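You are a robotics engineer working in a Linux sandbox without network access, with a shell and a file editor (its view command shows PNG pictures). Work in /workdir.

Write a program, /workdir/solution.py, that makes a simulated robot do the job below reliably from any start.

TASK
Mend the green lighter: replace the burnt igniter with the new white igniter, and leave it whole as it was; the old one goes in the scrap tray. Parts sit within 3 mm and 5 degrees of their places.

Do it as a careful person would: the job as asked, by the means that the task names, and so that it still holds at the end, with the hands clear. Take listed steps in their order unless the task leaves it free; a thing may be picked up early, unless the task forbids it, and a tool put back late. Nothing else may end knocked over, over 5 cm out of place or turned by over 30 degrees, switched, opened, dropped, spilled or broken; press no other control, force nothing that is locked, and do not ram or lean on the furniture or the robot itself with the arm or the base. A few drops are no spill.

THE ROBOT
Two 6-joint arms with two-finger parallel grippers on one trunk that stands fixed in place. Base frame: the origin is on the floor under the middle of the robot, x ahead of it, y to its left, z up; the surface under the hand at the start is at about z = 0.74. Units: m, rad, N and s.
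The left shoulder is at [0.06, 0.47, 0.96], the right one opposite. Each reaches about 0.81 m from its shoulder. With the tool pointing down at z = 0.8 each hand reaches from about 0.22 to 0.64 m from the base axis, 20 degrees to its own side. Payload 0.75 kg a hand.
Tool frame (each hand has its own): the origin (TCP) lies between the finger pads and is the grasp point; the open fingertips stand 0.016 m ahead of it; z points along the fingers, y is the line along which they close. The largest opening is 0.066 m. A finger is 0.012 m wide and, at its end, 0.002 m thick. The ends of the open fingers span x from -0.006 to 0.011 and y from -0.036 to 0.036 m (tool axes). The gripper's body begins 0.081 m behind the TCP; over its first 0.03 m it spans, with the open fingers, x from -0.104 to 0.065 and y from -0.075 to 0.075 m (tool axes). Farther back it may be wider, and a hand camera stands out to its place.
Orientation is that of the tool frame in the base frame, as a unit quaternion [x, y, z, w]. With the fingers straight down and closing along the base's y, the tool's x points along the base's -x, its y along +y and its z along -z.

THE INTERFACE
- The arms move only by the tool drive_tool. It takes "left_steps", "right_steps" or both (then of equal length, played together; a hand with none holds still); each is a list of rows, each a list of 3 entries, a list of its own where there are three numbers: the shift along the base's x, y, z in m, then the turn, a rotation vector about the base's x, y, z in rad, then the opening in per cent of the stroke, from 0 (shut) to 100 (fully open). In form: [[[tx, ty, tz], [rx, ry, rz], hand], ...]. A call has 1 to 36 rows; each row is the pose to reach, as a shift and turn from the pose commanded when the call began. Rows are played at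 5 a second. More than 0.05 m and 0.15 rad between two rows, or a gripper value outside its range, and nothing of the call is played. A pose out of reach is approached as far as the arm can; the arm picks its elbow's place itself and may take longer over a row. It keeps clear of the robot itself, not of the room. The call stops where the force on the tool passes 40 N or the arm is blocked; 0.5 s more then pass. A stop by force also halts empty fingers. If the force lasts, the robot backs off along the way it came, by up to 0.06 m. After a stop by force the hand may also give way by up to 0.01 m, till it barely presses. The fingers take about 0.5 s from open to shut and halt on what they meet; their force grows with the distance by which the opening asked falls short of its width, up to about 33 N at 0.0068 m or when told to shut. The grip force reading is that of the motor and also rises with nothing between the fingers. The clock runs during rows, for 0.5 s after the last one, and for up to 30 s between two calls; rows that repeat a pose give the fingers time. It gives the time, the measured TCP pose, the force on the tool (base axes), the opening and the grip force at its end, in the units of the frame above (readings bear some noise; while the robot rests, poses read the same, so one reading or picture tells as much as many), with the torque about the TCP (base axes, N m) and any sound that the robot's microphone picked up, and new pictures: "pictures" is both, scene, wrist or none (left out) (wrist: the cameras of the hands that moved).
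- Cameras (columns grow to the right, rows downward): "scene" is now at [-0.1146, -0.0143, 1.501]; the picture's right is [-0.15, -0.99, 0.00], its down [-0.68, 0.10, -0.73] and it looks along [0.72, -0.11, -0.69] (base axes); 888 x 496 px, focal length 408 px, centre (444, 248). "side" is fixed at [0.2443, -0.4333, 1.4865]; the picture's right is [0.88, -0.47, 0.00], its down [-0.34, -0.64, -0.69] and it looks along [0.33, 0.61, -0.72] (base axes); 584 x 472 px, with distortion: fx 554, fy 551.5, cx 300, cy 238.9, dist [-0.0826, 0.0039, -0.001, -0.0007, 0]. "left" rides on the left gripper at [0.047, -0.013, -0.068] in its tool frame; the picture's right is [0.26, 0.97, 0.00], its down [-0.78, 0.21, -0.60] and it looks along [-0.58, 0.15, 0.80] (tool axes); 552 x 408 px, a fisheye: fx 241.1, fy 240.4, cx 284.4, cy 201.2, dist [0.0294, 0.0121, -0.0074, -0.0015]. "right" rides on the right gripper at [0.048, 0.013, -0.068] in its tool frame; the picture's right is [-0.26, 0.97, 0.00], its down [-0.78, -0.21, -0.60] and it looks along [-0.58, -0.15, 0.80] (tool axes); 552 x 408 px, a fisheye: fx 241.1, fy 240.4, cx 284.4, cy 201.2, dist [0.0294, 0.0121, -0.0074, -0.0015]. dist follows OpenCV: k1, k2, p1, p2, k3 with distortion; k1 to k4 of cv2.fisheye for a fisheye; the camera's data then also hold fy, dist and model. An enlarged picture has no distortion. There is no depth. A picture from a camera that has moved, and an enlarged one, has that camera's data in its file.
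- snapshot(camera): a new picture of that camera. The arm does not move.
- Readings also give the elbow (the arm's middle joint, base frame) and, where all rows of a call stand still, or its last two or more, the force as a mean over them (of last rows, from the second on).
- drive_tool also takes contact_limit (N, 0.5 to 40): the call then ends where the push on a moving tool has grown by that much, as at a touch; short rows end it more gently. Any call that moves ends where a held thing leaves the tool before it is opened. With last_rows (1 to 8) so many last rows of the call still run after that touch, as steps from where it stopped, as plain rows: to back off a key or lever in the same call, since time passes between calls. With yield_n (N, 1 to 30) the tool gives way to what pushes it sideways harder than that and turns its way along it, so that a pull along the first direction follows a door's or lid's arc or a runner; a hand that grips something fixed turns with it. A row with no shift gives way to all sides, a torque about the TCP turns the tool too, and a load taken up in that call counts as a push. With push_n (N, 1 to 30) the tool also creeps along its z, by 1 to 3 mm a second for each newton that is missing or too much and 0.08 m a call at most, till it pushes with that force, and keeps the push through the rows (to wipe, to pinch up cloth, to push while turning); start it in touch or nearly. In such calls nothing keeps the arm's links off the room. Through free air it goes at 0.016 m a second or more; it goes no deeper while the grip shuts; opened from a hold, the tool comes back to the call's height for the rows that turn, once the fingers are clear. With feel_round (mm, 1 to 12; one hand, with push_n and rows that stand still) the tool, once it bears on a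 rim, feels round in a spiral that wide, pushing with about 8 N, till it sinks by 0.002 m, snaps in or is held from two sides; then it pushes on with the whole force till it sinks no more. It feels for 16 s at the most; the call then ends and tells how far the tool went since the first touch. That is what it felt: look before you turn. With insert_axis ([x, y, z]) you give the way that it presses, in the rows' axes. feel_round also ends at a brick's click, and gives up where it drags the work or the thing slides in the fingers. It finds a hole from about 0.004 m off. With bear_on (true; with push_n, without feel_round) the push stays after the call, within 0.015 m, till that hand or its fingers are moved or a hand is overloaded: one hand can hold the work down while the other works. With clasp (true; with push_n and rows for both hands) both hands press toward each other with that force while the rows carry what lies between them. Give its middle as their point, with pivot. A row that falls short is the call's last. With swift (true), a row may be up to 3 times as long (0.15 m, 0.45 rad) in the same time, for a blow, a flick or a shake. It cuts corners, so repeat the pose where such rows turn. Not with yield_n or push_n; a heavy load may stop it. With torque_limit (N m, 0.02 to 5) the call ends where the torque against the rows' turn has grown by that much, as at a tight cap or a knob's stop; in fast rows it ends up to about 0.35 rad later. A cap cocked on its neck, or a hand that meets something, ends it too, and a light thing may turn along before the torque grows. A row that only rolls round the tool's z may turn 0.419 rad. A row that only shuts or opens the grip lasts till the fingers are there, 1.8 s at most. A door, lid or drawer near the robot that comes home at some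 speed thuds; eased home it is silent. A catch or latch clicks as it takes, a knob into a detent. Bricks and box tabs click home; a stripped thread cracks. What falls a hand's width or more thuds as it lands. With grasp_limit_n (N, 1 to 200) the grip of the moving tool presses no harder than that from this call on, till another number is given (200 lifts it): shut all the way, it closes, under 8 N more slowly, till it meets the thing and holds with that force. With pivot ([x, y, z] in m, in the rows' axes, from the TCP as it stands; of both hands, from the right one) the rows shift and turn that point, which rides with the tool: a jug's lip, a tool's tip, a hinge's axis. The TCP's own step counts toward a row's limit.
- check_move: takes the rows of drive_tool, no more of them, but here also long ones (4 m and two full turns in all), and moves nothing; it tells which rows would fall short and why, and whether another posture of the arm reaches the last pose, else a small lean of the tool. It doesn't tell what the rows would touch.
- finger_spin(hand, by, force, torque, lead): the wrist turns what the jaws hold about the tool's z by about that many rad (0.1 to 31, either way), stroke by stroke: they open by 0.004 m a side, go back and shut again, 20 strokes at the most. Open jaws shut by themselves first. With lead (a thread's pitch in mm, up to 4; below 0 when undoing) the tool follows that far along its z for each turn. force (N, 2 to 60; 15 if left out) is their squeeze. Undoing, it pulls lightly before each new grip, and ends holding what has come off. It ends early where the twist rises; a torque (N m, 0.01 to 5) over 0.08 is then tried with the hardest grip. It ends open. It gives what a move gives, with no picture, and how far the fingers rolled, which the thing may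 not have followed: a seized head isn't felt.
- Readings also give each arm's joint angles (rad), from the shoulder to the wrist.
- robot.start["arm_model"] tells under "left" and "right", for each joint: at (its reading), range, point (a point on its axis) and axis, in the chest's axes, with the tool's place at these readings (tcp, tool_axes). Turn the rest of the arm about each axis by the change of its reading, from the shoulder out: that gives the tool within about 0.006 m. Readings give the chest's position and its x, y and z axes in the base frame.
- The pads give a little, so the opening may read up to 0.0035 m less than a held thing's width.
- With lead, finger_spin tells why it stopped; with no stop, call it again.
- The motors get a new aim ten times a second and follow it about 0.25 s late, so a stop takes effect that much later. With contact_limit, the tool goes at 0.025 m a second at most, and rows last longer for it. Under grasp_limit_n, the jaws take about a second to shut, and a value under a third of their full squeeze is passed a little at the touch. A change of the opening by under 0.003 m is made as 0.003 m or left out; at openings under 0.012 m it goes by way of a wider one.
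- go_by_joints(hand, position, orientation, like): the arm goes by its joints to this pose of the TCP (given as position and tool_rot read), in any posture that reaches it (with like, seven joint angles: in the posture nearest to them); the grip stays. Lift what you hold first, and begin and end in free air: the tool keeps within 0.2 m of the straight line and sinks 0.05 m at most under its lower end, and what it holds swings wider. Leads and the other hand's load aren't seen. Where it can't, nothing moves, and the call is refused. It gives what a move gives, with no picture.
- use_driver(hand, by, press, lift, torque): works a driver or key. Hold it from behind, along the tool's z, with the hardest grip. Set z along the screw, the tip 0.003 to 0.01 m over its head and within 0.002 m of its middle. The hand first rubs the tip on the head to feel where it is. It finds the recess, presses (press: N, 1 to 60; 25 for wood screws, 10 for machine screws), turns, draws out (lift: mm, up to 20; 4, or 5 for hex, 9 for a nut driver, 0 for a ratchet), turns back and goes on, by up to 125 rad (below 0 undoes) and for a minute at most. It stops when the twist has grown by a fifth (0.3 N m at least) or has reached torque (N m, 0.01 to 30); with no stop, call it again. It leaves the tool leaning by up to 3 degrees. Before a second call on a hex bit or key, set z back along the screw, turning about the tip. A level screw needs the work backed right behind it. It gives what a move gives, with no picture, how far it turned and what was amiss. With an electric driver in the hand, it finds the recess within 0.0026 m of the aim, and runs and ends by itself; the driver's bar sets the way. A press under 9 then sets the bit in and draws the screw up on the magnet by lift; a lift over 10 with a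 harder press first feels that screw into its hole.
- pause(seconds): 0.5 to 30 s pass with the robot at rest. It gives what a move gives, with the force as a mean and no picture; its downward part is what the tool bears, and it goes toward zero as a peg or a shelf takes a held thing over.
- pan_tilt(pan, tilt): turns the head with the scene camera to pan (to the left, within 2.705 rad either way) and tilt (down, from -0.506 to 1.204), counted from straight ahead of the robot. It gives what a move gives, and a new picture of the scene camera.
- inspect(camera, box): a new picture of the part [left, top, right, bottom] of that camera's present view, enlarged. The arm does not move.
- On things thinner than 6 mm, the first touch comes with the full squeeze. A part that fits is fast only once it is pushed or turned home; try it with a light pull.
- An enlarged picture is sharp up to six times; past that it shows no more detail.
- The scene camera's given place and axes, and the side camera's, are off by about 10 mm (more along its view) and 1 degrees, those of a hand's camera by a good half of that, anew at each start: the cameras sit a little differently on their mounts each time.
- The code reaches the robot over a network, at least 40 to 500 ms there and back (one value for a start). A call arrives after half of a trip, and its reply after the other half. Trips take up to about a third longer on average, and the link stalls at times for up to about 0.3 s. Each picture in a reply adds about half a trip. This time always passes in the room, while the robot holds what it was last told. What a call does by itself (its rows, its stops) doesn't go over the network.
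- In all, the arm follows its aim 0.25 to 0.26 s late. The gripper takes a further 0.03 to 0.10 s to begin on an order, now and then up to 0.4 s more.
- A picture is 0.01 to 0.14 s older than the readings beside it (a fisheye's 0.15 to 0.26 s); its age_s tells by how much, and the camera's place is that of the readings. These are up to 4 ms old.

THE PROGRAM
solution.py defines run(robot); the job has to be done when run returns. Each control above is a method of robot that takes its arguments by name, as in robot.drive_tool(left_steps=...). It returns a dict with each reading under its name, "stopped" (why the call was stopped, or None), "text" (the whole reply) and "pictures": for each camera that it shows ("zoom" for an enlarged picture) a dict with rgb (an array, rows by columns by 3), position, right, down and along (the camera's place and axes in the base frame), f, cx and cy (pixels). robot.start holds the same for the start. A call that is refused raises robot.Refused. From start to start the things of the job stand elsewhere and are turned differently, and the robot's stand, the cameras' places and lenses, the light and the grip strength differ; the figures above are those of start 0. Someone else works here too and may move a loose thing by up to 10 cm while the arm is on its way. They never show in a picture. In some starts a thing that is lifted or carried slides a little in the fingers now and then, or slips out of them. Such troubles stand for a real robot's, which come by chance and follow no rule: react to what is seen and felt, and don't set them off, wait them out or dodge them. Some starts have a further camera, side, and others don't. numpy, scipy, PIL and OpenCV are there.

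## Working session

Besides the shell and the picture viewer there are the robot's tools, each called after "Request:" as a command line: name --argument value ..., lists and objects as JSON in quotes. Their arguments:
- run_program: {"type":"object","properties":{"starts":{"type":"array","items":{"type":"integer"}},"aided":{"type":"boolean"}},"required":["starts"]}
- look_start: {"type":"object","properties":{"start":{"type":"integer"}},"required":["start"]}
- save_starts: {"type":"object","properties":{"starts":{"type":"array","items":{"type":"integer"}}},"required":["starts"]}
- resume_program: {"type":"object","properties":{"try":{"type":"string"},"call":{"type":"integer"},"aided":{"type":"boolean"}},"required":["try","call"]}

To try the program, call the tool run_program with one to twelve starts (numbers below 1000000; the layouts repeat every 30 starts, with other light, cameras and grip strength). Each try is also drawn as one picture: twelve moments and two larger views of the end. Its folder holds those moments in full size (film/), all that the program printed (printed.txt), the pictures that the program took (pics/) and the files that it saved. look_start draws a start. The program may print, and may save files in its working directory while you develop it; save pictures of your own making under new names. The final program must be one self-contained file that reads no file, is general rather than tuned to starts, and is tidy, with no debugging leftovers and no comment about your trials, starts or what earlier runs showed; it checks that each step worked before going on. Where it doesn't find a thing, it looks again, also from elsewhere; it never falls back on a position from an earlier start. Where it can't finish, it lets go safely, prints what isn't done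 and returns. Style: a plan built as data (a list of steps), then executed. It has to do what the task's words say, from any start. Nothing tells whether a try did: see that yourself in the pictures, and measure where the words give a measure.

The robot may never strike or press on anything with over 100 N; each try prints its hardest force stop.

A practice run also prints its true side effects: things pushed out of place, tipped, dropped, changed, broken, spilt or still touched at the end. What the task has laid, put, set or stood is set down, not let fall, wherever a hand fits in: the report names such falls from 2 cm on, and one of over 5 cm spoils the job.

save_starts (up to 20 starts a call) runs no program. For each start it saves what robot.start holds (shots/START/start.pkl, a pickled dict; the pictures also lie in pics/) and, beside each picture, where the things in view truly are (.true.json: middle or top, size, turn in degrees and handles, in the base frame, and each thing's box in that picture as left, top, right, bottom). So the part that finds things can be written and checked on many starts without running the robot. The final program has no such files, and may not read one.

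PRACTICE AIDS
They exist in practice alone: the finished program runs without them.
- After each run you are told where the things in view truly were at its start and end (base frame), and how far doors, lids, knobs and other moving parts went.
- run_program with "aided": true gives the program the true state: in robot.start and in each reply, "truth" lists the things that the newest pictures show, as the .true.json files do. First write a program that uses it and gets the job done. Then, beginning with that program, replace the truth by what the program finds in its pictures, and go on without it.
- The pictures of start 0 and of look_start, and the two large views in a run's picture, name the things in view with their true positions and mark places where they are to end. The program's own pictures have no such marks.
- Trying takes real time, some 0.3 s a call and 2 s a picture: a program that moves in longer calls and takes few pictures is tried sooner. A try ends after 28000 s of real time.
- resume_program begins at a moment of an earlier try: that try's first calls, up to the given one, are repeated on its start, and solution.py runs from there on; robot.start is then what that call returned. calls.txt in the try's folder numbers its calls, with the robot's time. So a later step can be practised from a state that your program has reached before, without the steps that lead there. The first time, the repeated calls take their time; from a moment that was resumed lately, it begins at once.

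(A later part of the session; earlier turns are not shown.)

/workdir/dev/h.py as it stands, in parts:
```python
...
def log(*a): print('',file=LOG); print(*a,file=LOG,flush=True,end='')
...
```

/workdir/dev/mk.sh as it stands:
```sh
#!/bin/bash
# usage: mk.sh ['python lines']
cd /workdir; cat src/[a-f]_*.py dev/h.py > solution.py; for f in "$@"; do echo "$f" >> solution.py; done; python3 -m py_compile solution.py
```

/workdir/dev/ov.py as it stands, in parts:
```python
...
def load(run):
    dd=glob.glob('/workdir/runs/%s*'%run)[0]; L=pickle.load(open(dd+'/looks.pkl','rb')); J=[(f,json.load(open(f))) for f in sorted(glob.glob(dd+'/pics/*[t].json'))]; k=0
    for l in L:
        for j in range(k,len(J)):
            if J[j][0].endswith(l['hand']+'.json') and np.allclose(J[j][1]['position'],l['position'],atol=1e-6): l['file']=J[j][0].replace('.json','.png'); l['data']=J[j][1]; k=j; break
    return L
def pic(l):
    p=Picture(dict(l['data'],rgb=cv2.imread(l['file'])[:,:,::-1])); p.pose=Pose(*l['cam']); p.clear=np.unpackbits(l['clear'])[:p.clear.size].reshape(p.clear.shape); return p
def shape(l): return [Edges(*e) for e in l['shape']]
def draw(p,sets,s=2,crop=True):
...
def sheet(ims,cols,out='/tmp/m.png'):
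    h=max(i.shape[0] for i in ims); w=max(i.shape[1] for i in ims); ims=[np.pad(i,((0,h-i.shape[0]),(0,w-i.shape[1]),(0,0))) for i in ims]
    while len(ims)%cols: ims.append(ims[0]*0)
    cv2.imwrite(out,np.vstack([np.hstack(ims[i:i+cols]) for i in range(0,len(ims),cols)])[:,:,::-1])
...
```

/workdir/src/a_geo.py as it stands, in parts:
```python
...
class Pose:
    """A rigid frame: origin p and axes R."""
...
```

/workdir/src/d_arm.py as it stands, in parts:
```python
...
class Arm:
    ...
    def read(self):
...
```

View /workdir/runs/084_start96/film.png

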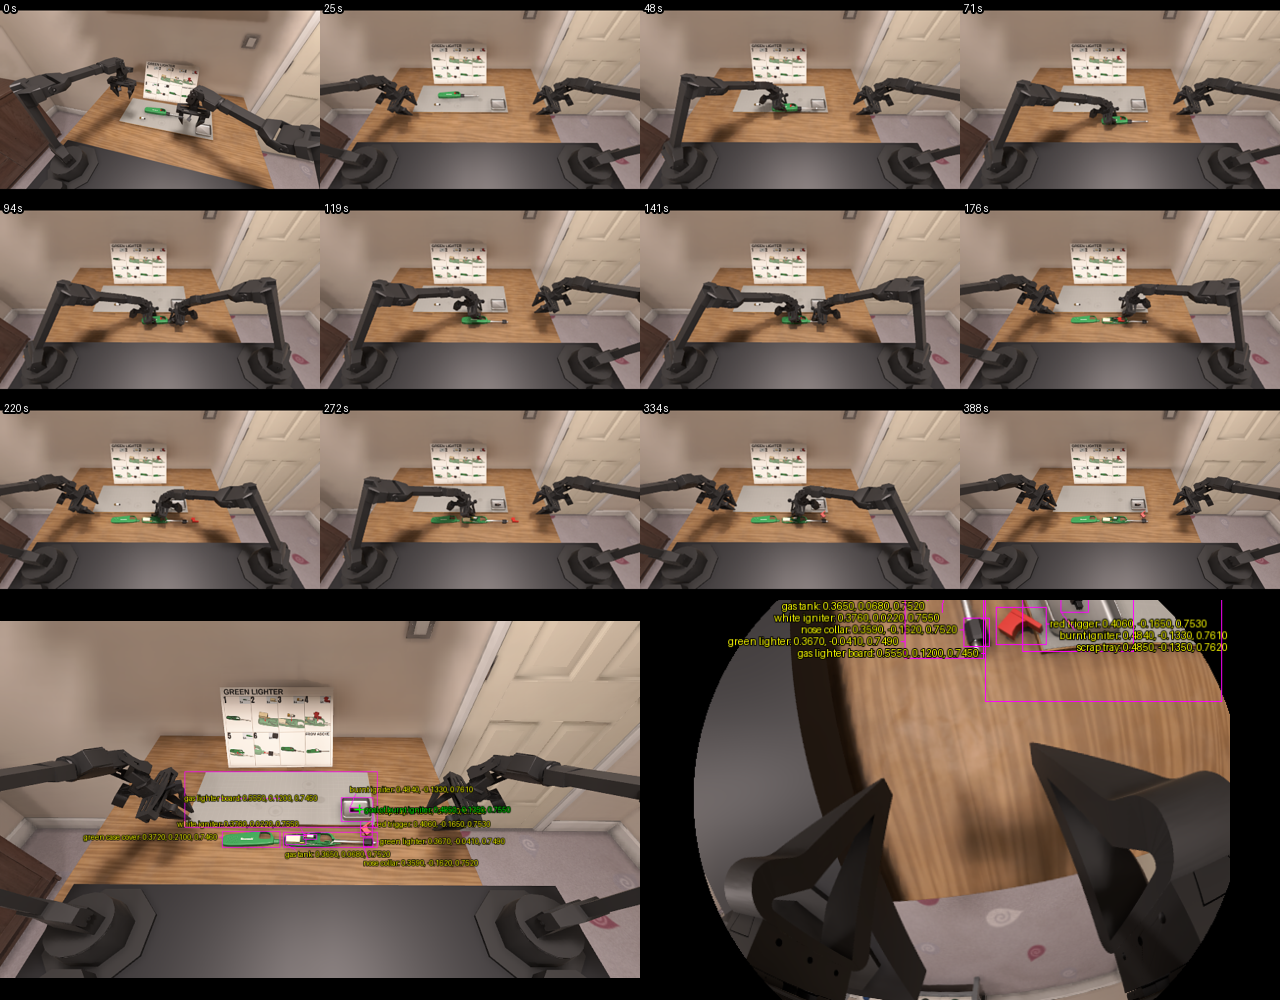

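```bash
cd /workdir && python3 - <<'E'
import re,glob
for d in sorted(glob.glob('runs/0[4-8]*_start*')):
    try: s=open(d+'/log.txt').read()
    except: continue
    step=None; prev=''
    for l in s.split('\n'):
        m=re.match(r'=== (\d+)',l)
        if m: step=int(m[1])
        if '!!! TROUBLE' in l and ('left the tool' in l or 'slipped' in l) and step!=3: print(d[5:],step,l[12:70],'|',prev[:0])
        prev=l
import pickle
L=pickle.load(open('runs/084_start96/looks.pkl','rb'))
for k,v in L[-1]['truth'].items(): print(v)
E
python3 dev/ov.py 084_start96 3 1.15 120f 123f 130f; cp /tmp/m.png /tmp/a.png; python3 - <<'E'
import sys; sys.argv=['x']
exec(open('/workdir/dev/ov.py').read())
L=load('084_start96'); idx=[i for i,l in enumerate(L) if l['part']=='new igniter']
ims=[draw(pic(L[i]),[(shape(L[i])[:1],Pose(*L[i]['pose']))],4) for i in idx[:6]]
sheet(ims,3,'/tmp/b.png')
E
```

```text
045_start2 1 a move was stopped: stopped in row 6 (left hand): the held | 
045_start3 1 a move was stopped: stopped in row 4 (left hand): the held | 
045_start3 1 a move was stopped: stopped in row 2 (left hand): the held | 
059_start11 1 a move was stopped: stopped in row 3 (left hand): the held | 
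060_start17 1 a move was stopped: stopped in row 2 (left hand): the held | 
065_start33 11 a move was stopped: stopped in row 3 (left hand): the held | 
068_start38 8 a move was stopped: stopped in row 11 (right hand): the he | 
070_start40 4 a move was stopped: stopped in row 6 (left hand): the held | 
070_start40 9 a move was stopped: stopped in row 5 (left hand): the held | 
076_start62 1 a move was stopped: stopped in row 3 (left hand): the held | 
076_start64 1 a move was stopped: stopped in row 5 (left hand): the held | 
076_start64 1 a move was stopped: stopped in row 1 (left hand): the held | 
077_start69 1 a move was stopped: stopped in row 4 (left hand): the held | 
077_start69 9 a move was stopped: stopped in row 4 (left hand): the held | 
077_start69 9 a move was stopped: stopped in row 2 (left hand): the held | 
083_start79 4 a move was stopped: stopped in row 5 (left hand): the held | 
084_start96 8 a move was stopped: stopped in row 1 (right hand): the hel | 
{'name': 'white igniter', 'centre': [0.376, 0.022, 0.755], 'size': [0.041, 0.012, 0.012], 'yaw': -92.0, 'tilt': 0, 'foot_top_z': [0.749, 0.761]}
{'name': 'red trigger', 'centre': [0.406, -0.165, 0.753], 'size': [0.047, 0.031, 0.015], 'yaw': -55.0, 'tilt': 164, 'foot_top_z': [0.739, 0.768]}
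{'name': 'green case cover', 'centre': [0.372, 0.21, 0.746], 'size': [0.182, 0.054, 0.013], 'yaw': -90.0, 'tilt': 0, 'foot_top_z': [0.74, 0.753]}
{'name': 'nose collar', 'centre': [0.359, -0.162, 0.752], 'size': [0.024, 0.024, 0.026], 'yaw': 178.0, 'tilt': 90, 'foot_top_z': [0.735, 0.769]}
{'name': 'scrap tray', 'centre': [0.485, -0.135, 0.762], 'size': [0.1, 0.09, 0.022], 'yaw': -90.0, 'tilt': 0, 'foot_top_z': [0.751, 0.773]}
{'name': 'green lighter', 'centre': [0.367, -0.041, 0.749], 'size': [0.294, 0.054, 0.018], 'yaw': -92.0, 'tilt': 0, 'foot_top_z': [0.74, 0.758]}
{'name': 'gas lighter board', 'centre': [0.555, 0.12, 0.745], 'size': [0.64, 0.26, 0.011], 'yaw': -90.0, 'tilt': 0, 'foot_top_z': [0.74, 0.751]}
{'name': 'gas lighter leaflet', 'centre': [0.815, 0.151, 0.873], 'size': [0.42, 0.193, 0.265], 'yaw': -89.0, 'tilt': 0, 'foot_top_z': [0.74, 1.005]}
{'name': 'gas tank', 'centre': [0.365, 0.068, 0.752], 'size': [0.063, 0.025, 0.018], 'yaw': -93.0, 'tilt': 0, 'foot_top_z': [0.743, 0.761]}
{'name': 'burnt igniter', 'centre': [0.484, -0.133, 0.761], 'size': [0.041, 0.012, 0.012], 'yaw': -89.0, 'tilt': 0, 'foot_top_z': [0.755, 0.767]}
```

View /tmp/a.png

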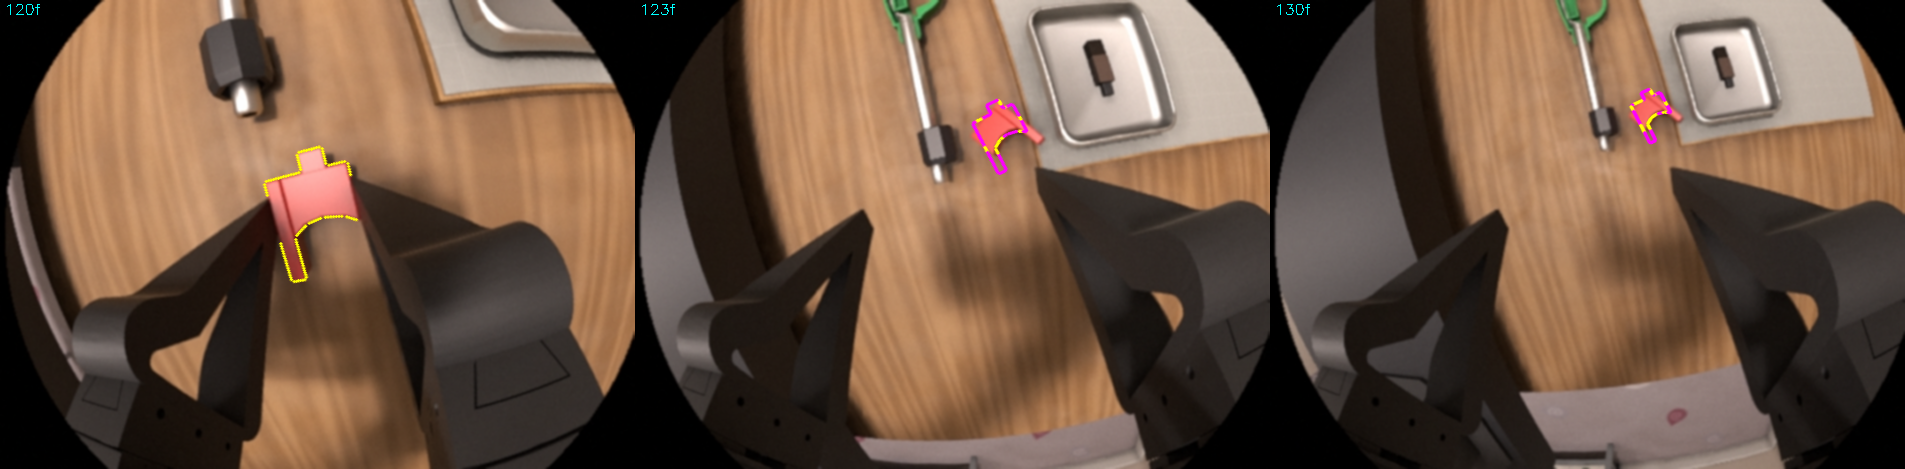

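View /tmp/b.png

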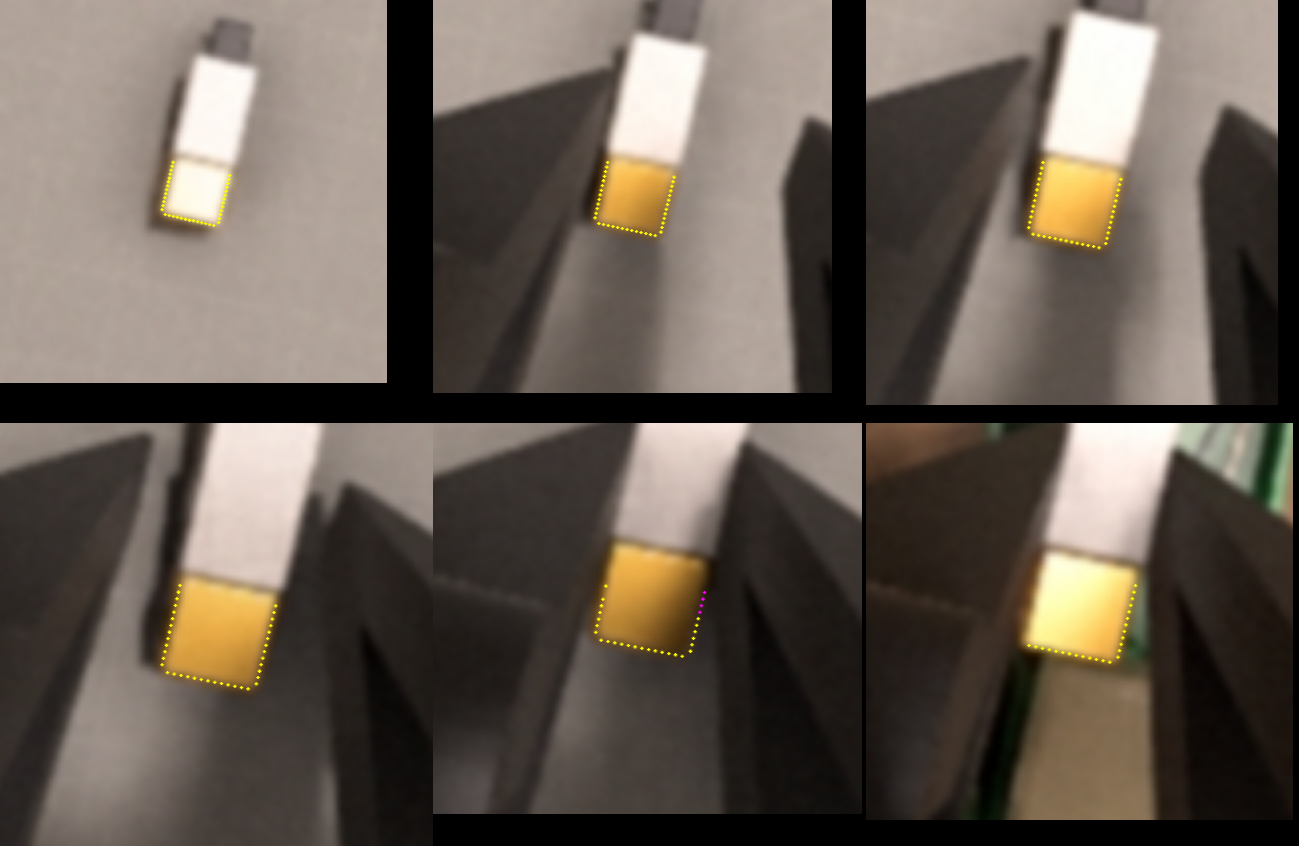

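```bash
cd /workdir && bash dev/mk.sh "RESUME=('084_start96',8)" "LAST=7" "
def PATCH(j):
    j.link.last=None
    j.rest(j.left)
    j.right.move(at(450,0,900,pointing(90,0)),0.031)
    j.right.move(at(450,0,900,rot([0,-0.7,0])@pointing(90,0)))
    r=j.link.call('pan_tilt',pan=0.0,tilt=0.8); p=Picture(r['pictures']['scene']); u,v=p.project(j.right.pose([0,0,-0.08]))
    r=j.link.call('inspect',camera='scene',box=[int(u-70),int(v-60),int(u+70),int(v+60)]); z=Picture(r['pictures']['zoom'])
    im=z.rgb.astype(np.uint8).copy()
    for x in range(-100,101,20):
        for zz in range(-180,1,20):
            a=z.project(j.right.pose([x*MM,0,zz*MM])); cv2.circle(im,(int(a[0]),int(a[1])),3 if x else 5,(255,255,0),-1)
    cv2.imwrite('hand.png',im[:,:,::-1])
    print(j.right.chain.range, j.right.q)
"
```

```text
(no output)
```

```bash
cd /workdir; ls; wc -l src/*; cat dev/final.sh; cat dev/mk.sh
```

```text
__pycache__
dev
old
pics
runs
shots
solution.py
src
start0
  122 src/a_geo.py
  167 src/b_pic.py
   69 src/c_shapes.py
  155 src/d_arm.py
  154 src/e_est.py
  642 src/f_job.py
 1309 total
#!/bin/bash
cd /workdir; cat src/[a-f]_*.py | grep -v -E '^\s+self\.(quality|score|off|miss|force) = ' > solution.py; python3 -m py_compile solution.py
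#!/bin/bash
# usage: mk.sh ['python lines']
cd /workdir; cat src/[a-f]_*.py dev/h.py > solution.py; for f in "$@"; do echo "$f" >> solution.py; done; python3 -m py_compile solution.py
```

```bash
cd /workdir; cat src/f_job.py
```

```text
# ---------------------------------------------------------------- the job

# Where the fingertips take a thing, in its frame; how thick it is there; how far the jaws open for it. In mm.
Grip = namedtuple("Grip", "point width opening")
OVER_BARREL, BARREL_GRIP = Grip((BARREL_X, -44, BARREL_TOP + 6), 0, 5), Grip((BARREL_X, -44, 7), 10, 25)
IGNITER_GRIP, IGNITER_SEAT = Grip((0, 0, 8), 10.7, 22), at(6.0, 63.5, 9)
# How the hands are turned and lean while they work, in degrees; where they wait; and how high they go, in m.
HEADING, LEAN = {"left": -90, "right": 90}, 24
REST = {"left": at(330, 340, 900, pointing(-90, LEAN)), "right": at(330, -300, 900, pointing(90, LEAN))}
HOVER, CRUISE_Z = 0.05, BOARD_Z + 0.034
# The force reading, in N, at which a push grows no further; and the aims tried in turn for a seat.
MOST_EFFORT = 33
AIMS = [at(x, y, 0) for x, y in ((0, 0), (0, 0), (-0.7, 0), (0.7, 0), (0, -0.7), (0, 0.7))]


class Job:
    """The robot's skills. Each can be run again after a failure, and goes on from how things then lie."""

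    def __init__(self, robot):
        self.link = Link(robot)
        self.left, self.right = self.arms = self.link.arms
        self.board = Part("board", BOARD)
        self.tray = Part("scrap tray", TRAY)
        self.lighter = Part("lighter", COVER, Grip((-0.6, 52, 7), 48.5, 66))
        self.collar = Part("collar", COLLAR, Grip((0, 0, 8), 23.5, 41), 0, at(BARREL_X, COLLAR_ON, 0))
        self.cover = Part("cover", COVER, Grip((1.8, 22, 18.5), 50, 66), SEAM, Pose())
        self.trigger = Part("trigger", TRIGGER, Grip((2.45, 31, 16.5), 29.8, 41), 6, Pose())
        self.burnt = Part("burnt igniter", BURNT, IGNITER_GRIP, 0, IGNITER_SEAT)
        self.new = Part("new igniter", NEW, IGNITER_GRIP, 0, IGNITER_SEAT, NEW_FROM_AFAR)
        self.parts = [self.board, self.tray, self.lighter, self.collar, self.cover, self.trigger, self.burnt, self.new]
        self.tracker = Tracker(self.arms, self.parts)
        for part in (self.collar, self.cover, self.trigger, self.burnt):
            self.seat(part)
        self.bench, self.home, self.grips = None, None, {}

    # ------------------------------------------------------------ seeing

    def floor(self, point):
        """The height of the surface under a point."""
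        for part, half, z in ((self.tray, (0.042, 0.047), BOARD_Z + TRAY_FLOOR), (self.board, (0.13, 0.32), BOARD_Z)):
            if part.frame and np.all(np.abs(part.pose.inv()(point)[:2]) < half):
                return z
        return TABLE_Z

    def floor_under(self, part, pose):
        return BOARD_Z if part in (self.board, self.tray) else self.floor(pose(part.middle))

    def lay(self, part, pose, **doubt):
        self.tracker.lay(part, pose, self.floor_under(part, pose), **doubt)

    def seat(self, part):
        part.frame, part.bearer = part.seat, self.lighter

    def lose(self, part):
        """The part has left its bearer, and lies somewhere near where it last was."""
        part.fallen = True
        self.lay(part, part.pose)

    def snapshot(self, arm):
        return Picture(self.link.call("snapshot", camera=arm.hand)["pictures"][arm.hand])

    def view(self, arm, picture, part):
        """The picture without the fingers, other parts in them, and a neighbour that hides this part's edges."""
        picture.pose = arm.pose @ arm.mount
        bodies = [other.body for other in self.parts if other.bearer is arm and other is not part]
        if part is self.collar:
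            bodies.append(self.lighter.pose(points_of(COVER)))
        if part is self.board:
            bodies.append(self.tray.body)
        return picture.without(*self.left.fingers, *self.right.fingers, *bodies)

    def refit(self, arm, picture, part):
        """Corrects the pose of a part that is about where it is thought to be; says whether it is."""
        view, passes = self.view(arm, picture, part), [(0.0015, 4, 0.7), (0.004, 11, 0.6), (0.008, 24, 0.6)]
        if part is self.collar:
            passes.append((0.0, 4, 0.5))  # it is black, and its edges fade in its shadow
        for shift, reach, least in passes:
            self.tracker.loosen(part, shift)
            if self.tracker.fit(arm, view, part, reach, least):
                return True
        return False

    def look(self, arm, *parts):
        """Checks and corrects the poses of these parts in a new picture; the board serves as a landmark."""
        picture = self.snapshot(arm)
        for part in parts:
            if not self.refit(arm, picture, part):
                raise Trouble(f"the {part.name} isn't where it should be")
        self.tracker.fit(arm, self.view(arm, picture, self.board), self.board, 6, 0.6)

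    def seek(self, picture, part, centre, radius, height=0.0):
        """Where the part lies in a picture, `height` above the surface; or None."""
        shape = part.shape if picture.fisheye else part.from_afar or part.shape
        floor, pose = self.floor_under(part, Pose(centre - part.middle)), None
        turn = np.radians(40 if part in (self.collar, self.tray) else 90)  # these two are nearly square
        for _ in range(2):
            score, pose = picture.seek(shape, np.r_[centre[:2], floor + height - part.foot], radius, turn)
            if floor == self.floor_under(part, pose):
                break
            floor = self.floor_under(part, pose)
        self.score = score
        return pose if score > 0.45 else None

    def alone_in(self, picture, part):
        """The picture without the other known things that could be taken for this part."""
        others = [other for other in self.parts[2:] if other is not part and other.frame and not other.bearer]
        return picture if part is self.collar else picture.without(*(other.body for other in others))

    def find(self, arm, part):
        """Seeks a lying part all round its last place, a fallen one also on the other things; says if it was found."""
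        picture, before = self.snapshot(arm), part.pose
        self.tracker.fit(arm, self.view(arm, picture, self.board), self.board, 11, 0.6)
        view = self.view(arm, picture, part)
        for sight, height in [(self.alone_in(view, part), 0.0)] + [(view, 0.011)] * part.fallen:
            pose = self.seek(sight, part, before(part.middle), 0.125, height)
            if pose:
                self.tracker.lay(part, pose, pose.p[2] + part.foot)
                if part is self.tray or self.refit(arm, picture, part):
                    return True
                self.lay(part, before)
        return False

    def search(self, parts, centre, radius):
        """Seeks lying parts with the head's camera."""
        for arm in self.arms[::-1]:
            self.rest(arm)
        for pan in (0.0, 0.4, -0.4):
            picture = Picture(self.link.call("pan_tilt", pan=pan, tilt=0.85)["pictures"]["scene"])
            for part in list(parts):
                pose = self.seek(picture, part, centre, radius)
                if pose:
                    self.lay(part, pose, shift=0.03, turn=0.04)
                    parts = [other for other in parts if other is not part]
            if not parts:
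                return
        raise Trouble(f"the {parts[0].name} can't be found")

    def locate(self, arm, part):
        """Finds a lying part: from near by, from farther off, and at last with the head's camera."""
        side = 1 if arm is self.left else -1
        for attempt in range(2):
            for x, y, z in ((0, 35, 90), (-20, 60, 160), (-70, 0, 160), (-40, 130, 200)):
                arm.move(at(x, side * y, z, REST[arm.hand].R).shifted(part.pose(part.middle)),
                         None if arm in self.grips else STROKE)
                if self.find(arm, part):
                    return
            if attempt == 0:
                self.search([part], part.pose(part.middle), 0.2)
        raise Trouble(f"the {part.name} can't be made out")

    # ------------------------------------------------------------ handling

    def load(self, arm):
        """The part in this hand, or None."""
        return next((part for part in self.parts if part.bearer is arm), None)

    def rest(self, arm):
        if np.linalg.norm(arm.pose.p - REST[arm.hand].p) > 0.04:
            arm.move(REST[arm.hand])

    def alone(self, hand):
        """This hand's arm, once the other is out of its way."""
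        arm, other = self.arms if hand == "left" else self.arms[::-1]
        self.rest(other)
        return arm

    def grasp(self, arm, part, grip):
        """The fingertips' pose for a grip, in the part's frame: the usual one, or else one within reach."""
        for lean in (LEAN, 35, 12, 0):
            pose = at(*grip.point, pointing(HEADING[arm.hand], lean))
            if all(arm.joints_for((part.pose @ pose).raised(z), arm.q) is not None for z in (0, HOVER)):
                return pose
        raise Trouble(f"the {part.name} is out of reach")

    def holds(self, arm):
        """Whether the jaws stand as wide as the thing that they took."""
        return arm in self.grips and abs(arm.width - self.grips[arm].width * MM) < 3 * MM

    def descend(self, arm, part, grasp):
        """Lowers the open fingertips round a part, over again till they are true; says whether they got there."""
        for _ in range(4):
            for height in (0.013, 0.004, 0.0):
                arm.move((part.pose @ grasp).raised(height), free=height > 0.01 or not part.fallen)
            self.look(arm, part.bearer or part)
            miss = part.pose.inv()(arm.pose.p) - grasp.p
            if np.all(np.abs(miss) < np.array([1.8, 2.5, 1.2]) * MM) or miss[2] > 5 * MM:
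                break
        return np.linalg.norm(miss) < 5 * MM

    def approach(self, arm, part, grip):
        """Brings the open fingertips to a grip, off centre if something is in the way of one of them."""
        grasp, play = self.grasp(arm, part, grip), (grip.opening - grip.width) / 2 - 2.5
        for height in (HOVER, 0.026):
            arm.move((part.pose @ grasp).raised(height), grip.opening * MM)
            self.look(arm, part.bearer or part)
        if not any(self.descend(arm, part, at(x, 0, 0) @ grasp) for x in (0, -play, play)):
            raise Trouble(f"the {arm.hand} hand doesn't get to the {part.name}")

    def take(self, arm, part):
        """Shuts the jaws on a part."""
        self.approach(arm, part, part.grip)
        arm.jaws(0.0)
        self.grips[arm] = part.grip
        if not self.holds(arm):
            raise Trouble(f"the {part.name} isn't between the jaws")

    def carry(self, arm, pose, free=True):
        """Brings the part in the hand to this pose, in legs short enough for the arm not to sag."""
        part = self.load(arm)
        start, twist = part.pose, part.pose.twist_to(pose)
        for share in np.linspace(0, 1, int(np.linalg.norm(twist[:3]) / 0.1) + 2)[1:]:
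            arm.move(start.nudged(share * twist) @ part.frame.inv(), free=free)
            if not self.holds(arm):
                raise Trouble(f"the {part.name} slipped out of the fingers")

    def cruising(self, part, pose):
        """The pose at the height for carrying: over all else, yet low enough for a slip to do no harm."""
        return pose.raised(CRUISE_Z - part.foot - pose.p[2])

    def lift(self, arm):
        part = self.load(arm)
        start = part.pose
        if start.p[2] + part.foot < CRUISE_Z - 0.012:
            for height in (0.004, 0.012):
                self.carry(arm, start.raised(height), free=False)
            self.carry(arm, self.cruising(part, start))

    def make_room(self, part):
        """Slides the lighter, by its barrel, away from a part that lies against it; says whether it had to."""
        lighter = self.lighter
        x, y, _ = lighter.pose.inv()(part.pose(np.array(part.grip.point) * MM))
        away = np.array([-x, np.clip(y, -0.15, 0.12) - y, 0])
        gap = cKDTree(lighter.body[:, :2]).query(part.body[:, :2])[0].min()
        if gap > 0.008 or np.linalg.norm(away) < 0.022:
            return False
        arm, shift = self.alone("right"), 0.045 * lighter.pose.R @ unit(away)
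        self.locate(arm, lighter)
        self.approach(arm, lighter, BARREL_GRIP)
        arm.jaws(0.0)
        arm.move(arm.pose.shifted(shift), free=False)
        self.lay(lighter, lighter.pose.shifted(shift))
        self.let_go(arm, BARREL_GRIP.opening)
        return True

    def pick(self, arm, part):
        """Finds a part, takes it and lifts it."""
        if part.bearer is not arm:
            self.locate(arm, part.bearer or part)
            if not part.bearer and part is not self.lighter and self.make_room(part):
                self.locate(self.alone(arm.hand), part)
            self.take(arm, part)
            self.tracker.hold(part, arm)
            self.look(arm, part)
        self.lift(arm)

    def let_go(self, arm, opening):
        """Opens the jaws and rises from what they held."""
        self.grips.pop(arm, None)
        arm.jaws(opening * MM)
        start = arm.pose
        arm.move(start.raised(0.012), free=False)
        for _ in range(3):
            arm.move(start.raised(max(0.02, CRUISE_Z + 0.008 - start.p[2])))
            if arm.pose.p[2] > CRUISE_Z:
                break

    def lower(self, arm, place):
        """Sets the part in the hand down flat at a place, and lets go."""
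        part = self.load(arm)
        pose = Pose.flat(*place.p[:2], self.floor_under(part, place) - part.foot, place.yaw)
        for height in (0.014, 0.005):
            self.carry(arm, pose.raised(height))
        for depth in (0.0015, 0.004, 0.007):
            self.carry(arm, pose.raised(-depth), free=False)
            if part.pose.p[2] > pose.p[2] - depth + 0.0012:
                break
        self.lay(part, part.pose)
        self.let_go(arm, part.grip.opening)

    def free_place(self, part):
        """A place for the part near the bench: clear of all else and of the robot's body, and well within reach."""
        if part is self.lighter:
            return self.bench
        others = [other for other in self.parts if other is not part and not other.held]
        taken = cKDTree(np.vstack([other.body[:, :2] for other in others]))
        outline, side = points_of(part.shape) - part.middle, 1 if part.bearer is self.left else -1
        spots = [(x, side * y, 0) for x in np.arange(0.37, 0.52, 0.005) for y in np.arange(0.05, 0.35, 0.01)]
        room = lambda spot: min(taken.query((outline + spot)[:, :2])[0].min(), 0.024)
        stretch = lambda spot: max(np.linalg.norm((spot - part.bearer.chain.points[0])[:2]), 0.45)
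        merit = lambda spot: room(spot) - 0.1 * stretch(spot) - 0.01 * spot[0] - 0.003 * abs(spot[1])
        return Pose(max(spots, key=merit) - part.middle)

    def set_down(self, arm, place):
        part = self.load(arm)
        self.carry(arm, self.cruising(part, place))
        self.look(arm, part)
        self.lower(arm, place)

    def bring(self, arm, goal, place):
        """Carries the part in the hand to over a place on another thing, and finds that thing anew."""
        self.carry(arm, self.cruising(self.load(arm), goal.pose @ place))
        if not self.find(arm, goal):
            self.locate(arm, goal)

    def strain(self, sense, sound):
        """The right hand pushes the collar along the barrel ever harder, and the left holds against it."""
        start, axis = self.collar_y(), sense * self.lighter.pose.R[:, 1]
        for force in range(4, 46, 2):
            self.left.push(-force * axis - 3 * UP)
            self.right.push(force * axis - 3 * UP)
            moved = sense * (self.collar_y() - start)
            if self.link.heard(sound) or moved > 20 or max(self.left.effort, self.right.effort) > MOST_EFFORT:
                break
        self.force = force
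        self.left.push(np.zeros(3))
        self.tracker.hold(self.lighter, self.left)  # anew, since it turns in the jaws under the load
        self.look(self.left, self.lighter)

    def on_barrel(self, y):
        """The collar's pose on the barrel: it hangs loose there, and has to be lifted onto the case's neck."""
        return self.lighter.pose @ at(BARREL_X, y, np.interp(y, (-100, -55, -37), (0.7, 1.7, 2.7)))

    def slide_collar(self, places):
        for y in places:
            self.carry(self.right, self.on_barrel(y), free=y < -50)

    def collar_y(self):
        """How far along the lighter the collar sits, in mm."""
        return self.lighter.pose.inv()(self.collar.pose.p)[1] / MM

    def thread_collar(self):
        """Finds the loose collar, and slips it over the barrel's tip again if it has come off."""
        arm, collar, y = self.alone("right"), self.collar, BARREL_TIP - 25
        for _ in range(3):
            self.locate(arm, self.lighter)
            self.locate(arm, collar)
            if np.linalg.norm(collar.pose.p - self.on_barrel(max(self.collar_y(), BARREL_TIP)).p) < 7 * MM:
                return
            self.pick(arm, collar)
            self.carry(arm, self.cruising(collar, self.on_barrel(y)))
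            self.look(arm, collar)
            self.carry(arm, self.on_barrel(y).raised(0.01))
            self.slide_collar([y, y + 15, y + 30, COLLAR_OFF])
            self.lay(collar, collar.pose)
            self.let_go(arm, collar.grip.opening)
        raise Trouble("the collar doesn't go over the barrel")

    def hold_by_both_ends(self):
        """The left hand takes the case and the right the collar, as they lie."""
        left, right = self.arms
        if not self.collar.bearer:
            self.thread_collar()
        self.locate(self.alone("left"), self.lighter)
        self.take(left, self.lighter)
        right.move(self.lighter.pose @ at(BARREL_X, -35, 65, REST["right"].R))
        self.look(right, self.lighter)
        self.take(right, self.collar)
        self.tracker.hold(self.lighter, left)
        self.tracker.hold(self.collar, right)
        self.look(left, self.lighter)

    def release_both_ends(self):
        for arm, part in ((self.right, self.collar), (self.left, self.lighter)):
            self.lay(part, part.pose)
            self.let_go(arm, part.grip.opening)

    def regroup(self):
        """After a failure: sets down what the hands hold, and takes them clear of the work."""
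        if self.collar.held:
            self.release_both_ends()
        for arm in self.arms[::-1]:
            part = self.load(arm)
            if part and self.holds(arm):
                self.lift(arm)
                place = self.free_place(part)
                self.carry(arm, self.cruising(part, place))
                self.lower(arm, place)
            else:
                if part:
                    self.lose(part)
                if arm in self.grips or arm.pose.p[2] < CRUISE_Z:
                    self.let_go(arm, min(66, arm.width / MM + 12))

    # ------------------------------------------------------------ the steps

    def survey(self):
        """Finds the things, and how the hand cameras and the arms' readings are off."""
        things = [self.board, self.tray, self.lighter, self.new]
        self.search(things, np.array([0.48, 0.05, 0]), 0.35)
        for part in things[1:]:
            part.attach(self.board, part.pose)
        for hand, side in (("right", -1), ("left", 1)):
            arm = self.alone(hand)
            for offset, reach in (((-0.12, 0.18 * side, 0.19), 48), ((-0.10, 0.12 * side, 0.11), 24)):
                arm.move(Pose(self.board.pose.p + offset, REST[hand].R), STROKE)
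                picture = self.snapshot(arm)
                arm.mount = find_mount(picture, hand, arm.width) or arm.mount
                if not self.tracker.fit(arm, self.view(arm, picture, self.board), self.board, reach, 0.5):
                    raise Trouble("the board can't be made out")
            if arm.mount is MOUNT[hand]:
                raise Trouble(f"the {hand} camera doesn't show the fingers")
        for part in things[1:]:
            self.lay(part, part.pose, shift=0.01)
        edge = self.board.body[:, 0].min()
        self.bench = Pose.flat(min(0.36, edge - 0.065), -0.04, TABLE_Z, 0)

    def fetch_lighter(self):
        arm = self.alone("left")
        self.locate(arm, self.lighter)
        self.take(arm, self.lighter)
        self.home = self.home or self.lighter.pose
        self.tracker.hold(self.lighter, arm)
        self.look(arm, self.lighter)
        self.lift(arm)
        self.set_down(arm, self.bench)
        self.look(arm, self.lighter)
        self.lighter.shape = COVER + BARREL

    def pull_collar(self):
        if not self.link.heard("pop"):
            self.seat(self.collar)
        self.hold_by_both_ends()
        if not self.link.heard("pop"):
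            self.strain(-1, "pop")
        if not self.link.heard("pop") and self.collar_y() > COLLAR_ON - 15:
            raise Trouble("the collar doesn't come off")
        self.slide_collar([y for y in (-70, -100, COLLAR_OFF) if y < self.collar_y()])
        self.release_both_ends()
        if self.collar_y() > COLLAR_OFF + 15:
            raise Trouble("the collar doesn't slide along the barrel")

    def pull_cover(self, loose):
        """The right fingertips press on the barrel and the left hand pulls up, ever harder, till the cover is loose."""
        self.right.move(self.right.pose.raised(-0.006), free=False)
        self.right.push(-10 * UP)
        for force in range(4, 22, 2):
            if self.right.effort < MOST_EFFORT - 3:
                self.right.push(-min(6 + 1.6 * force, 27) * UP)
            if not self.pins_barrel():
                break
            self.left.push(force * UP)
            self.force = force
            if loose():
                return
        self.left.relax()

    def pins_barrel(self):
        """Whether the right fingertips are on top of the barrel."""
        return abs(self.right.pose.p[2] - self.lighter.pose.p[2] - BARREL_TOP * MM) < 5 * MM

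    def pry_cover(self):
        left, right, cover = self.alone("left"), self.right, self.cover
        if cover.bearer is not self.lighter:
            return
        self.locate(left, self.lighter)
        self.take(left, cover)
        self.approach(right, self.lighter, OVER_BARREL)
        in_hand, height = left.pose.inv() @ cover.pose, left.pose.p[2]
        loose = lambda: self.link.heard("pop") or self.pins_barrel() and left.pose.p[2] > height + 0.025
        trouble = attempt(self.pull_cover, loose)
        if not loose():
            raise Trouble(trouble or "the cover doesn't come off")
        cover.attach(left, left.pose @ in_hand)
        self.tracker.hold(cover, left)
        self.lighter.shape = SHELL + BARREL
        self.carry(left, self.cruising(cover, self.lighter.pose))
        self.let_go(right, OVER_BARREL.opening + 12)

    def put_aside(self, hand, name):
        arm, part = self.alone(hand), getattr(self, name)
        self.pick(arm, part)
        self.set_down(arm, self.free_place(part))
        self.look(arm, part)

    def scrap(self, hand, name):
        arm, part = self.alone(hand), getattr(self, name)
        self.pick(arm, part)
        self.bring(arm, self.tray, Pose())
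        self.set_down(arm, self.tray.pose)
        self.look(arm, part)
        self.locate(arm, self.tray)
        if self.floor_under(part, part.pose) != self.floor(self.tray.pose.p):
            raise Trouble(f"the {part.name} isn't in the tray")

    def insert(self, arm, part, entry, slack, aside=None):
        """Lowers the part in the hand into its seat and lets go.

        The seat begins `entry` mm above its place, and the part is in when it seems less than `slack` mm
        above it. A part that would hide the lighter is held `aside` for the look.
        """
        seat = lambda: self.lighter.pose @ part.seat
        miss = lambda goal: goal.inv()(part.pose(part.middle)) - part.middle
        sights = [part] if aside else [part, self.lighter]
        for aim in AIMS:
            over = lambda height: seat() @ aim @ at(0, 0, height)
            self.carry(arm, self.cruising(part, seat() @ aside if aside else seat()))
            self.look(arm, part, self.lighter)
            if aside:
                self.carry(arm, self.cruising(part, seat()))
            self.carry(arm, over(entry + 11))
            self.look(arm, *sights)
            for _ in range(5):
                self.carry(arm, over(entry + 2))
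                if np.linalg.norm(miss(over(0))[:2]) < 0.8 * MM:
                    break
                self.carry(arm, over(entry + 7))
            self.carry(arm, over(-1.5), free=False)
            self.tracker.loosen(part, 0.006)
            self.look(arm, *sights)
            self.miss = miss(seat()), seat().inv() @ part.pose
            if self.link.heard("snap") or np.all(np.abs(miss(seat())) < np.array([1.6, 1.6, slack]) * MM):
                self.seat(part)
                return self.let_go(arm, part.grip.opening)
            self.lift(arm)
        raise Trouble(f"the {part.name} doesn't go into its seat")

    def fit(self, hand, name, entry, slack):
        """Puts a part into the open case, and checks that it lies there once the hand is off it."""
        arm, part = self.alone(hand), getattr(self, name)
        self.pick(arm, part)
        self.bring(arm, self.lighter, part.seat)
        self.insert(arm, part, entry, slack)
        picture = self.snapshot(arm)
        self.tracker.lay(part, part.pose, part.pose.p[2] + part.foot)
        seen = self.refit(arm, picture, self.lighter) and self.refit(arm, picture, part)
        off = (self.lighter.pose @ part.seat).inv() @ part.pose
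        self.off = off
        if not seen or np.linalg.norm(off.p) > 2.5 * MM or off.angle > np.radians(4):
            self.lose(part)
            raise Trouble(f"the {part.name} doesn't lie in its seat")
        self.seat(part)

    def close_cover(self):
        arm, cover = self.alone("left"), self.cover
        if not self.link.heard("snap"):
            if not cover.fallen:
                self.locate(arm, self.lighter)
            self.pick(arm, cover)
            self.lighter.shape = SHELL + BARREL
            self.insert(arm, cover, 9, 2.6, at(62, 25, 0))
        self.seat(cover)
        self.lighter.shape = COVER + BARREL
        if not self.link.heard("snap"):
            self.press_cover(arm)

    def press_cover(self, arm):
        """Presses on the cover with the fingertips, ever harder, till it snaps shut."""
        top = lambda: self.lighter.pose @ at(-2, 60, HEIGHT, pointing(HEADING[arm.hand], 0))
        arm.move(top().raised(0.025), 0.016)
        self.look(arm, self.lighter)
        for height in (0.008, 0.003):
            arm.move(top().raised(height))
        arm.move(top(), free=False)
        for force in range(4, 26, 2):
            arm.push(-force * UP)
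            if self.link.heard("snap"):
                break
        self.force = force
        self.let_go(arm, 16)
        if not self.link.heard("snap"):
            raise Trouble("the cover doesn't snap shut")

    def push_collar(self):
        if not self.link.heard("snap"):
            self.hold_by_both_ends()
            self.slide_collar([y for y in (-80, -55, -48, -42, -37, -33) if y > self.collar_y()])
            if not self.link.heard("snap"):
                self.strain(1, "snap")
            self.release_both_ends()
        if not self.link.heard("snap"):
            raise Trouble("the collar doesn't snap on")
        self.seat(self.collar)
        self.lighter.shape = COVER

    def return_lighter(self):
        arm = self.alone("left")
        self.pick(arm, self.lighter)
        self.set_down(arm, self.home)
        self.look(arm, self.lighter)
        off = self.home.inv() @ self.lighter.pose
        if np.linalg.norm(off.p) > 0.01 or off.angle > np.radians(5):
            raise Trouble("the lighter isn't back in its place")

    def withdraw(self):
        for arm in self.arms:
            if arm in self.grips:
                self.let_go(arm, STROKE / MM)
            self.rest(arm)


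# Each step: what it does, the skill, and the skill's arguments.
PLAN = [
    ("find the things", Job.survey),
    ("lay the lighter where both hands reach it", Job.fetch_lighter),
    ("pull the collar off the case", Job.pull_collar),
    ("pry the cover off", Job.pry_cover),
    ("put the cover aside", Job.put_aside, "left", "cover"),
    ("take the trigger out", Job.put_aside, "right", "trigger"),
    ("put the burnt igniter in the scrap tray", Job.scrap, "right", "burnt"),
    ("fit the new igniter", Job.fit, "left", "new", 4, 2.3),
    ("fit the trigger", Job.fit, "right", "trigger", 6, 4.5),
    ("close the cover", Job.close_cover),
    ("push the collar home", Job.push_collar),
    ("put the lighter back", Job.return_lighter),
    ("take the hands clear", Job.withdraw),
]
ATTEMPTS = 6


def attempt(action, *arguments):
    """Runs an action; gives what went wrong, or None."""
    try:
        action(*arguments)
    except (Trouble, np.linalg.LinAlgError) as trouble:
        return str(trouble)
    return None


def perform(job, title, skill, *arguments):
    """Runs one step of the plan, over again after each failure; says whether it worked."""
    job.link.sounds.clear()
    for _ in range(ATTEMPTS):
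        trouble = attempt(skill, job, *arguments)
        if not trouble:
            return True
        print(f"Trouble at '{title}': {trouble}.")
        for _ in range(3):
            if not attempt(job.regroup):
                break
    return False


def run(robot):
    job = Job(robot)
    for number, step in enumerate(PLAN):
        if not perform(job, *step):
            attempt(job.withdraw)
            print("Not done:", "; ".join(title for title, *_ in PLAN[number:]))
            return
    print("The lighter is mended.")
```

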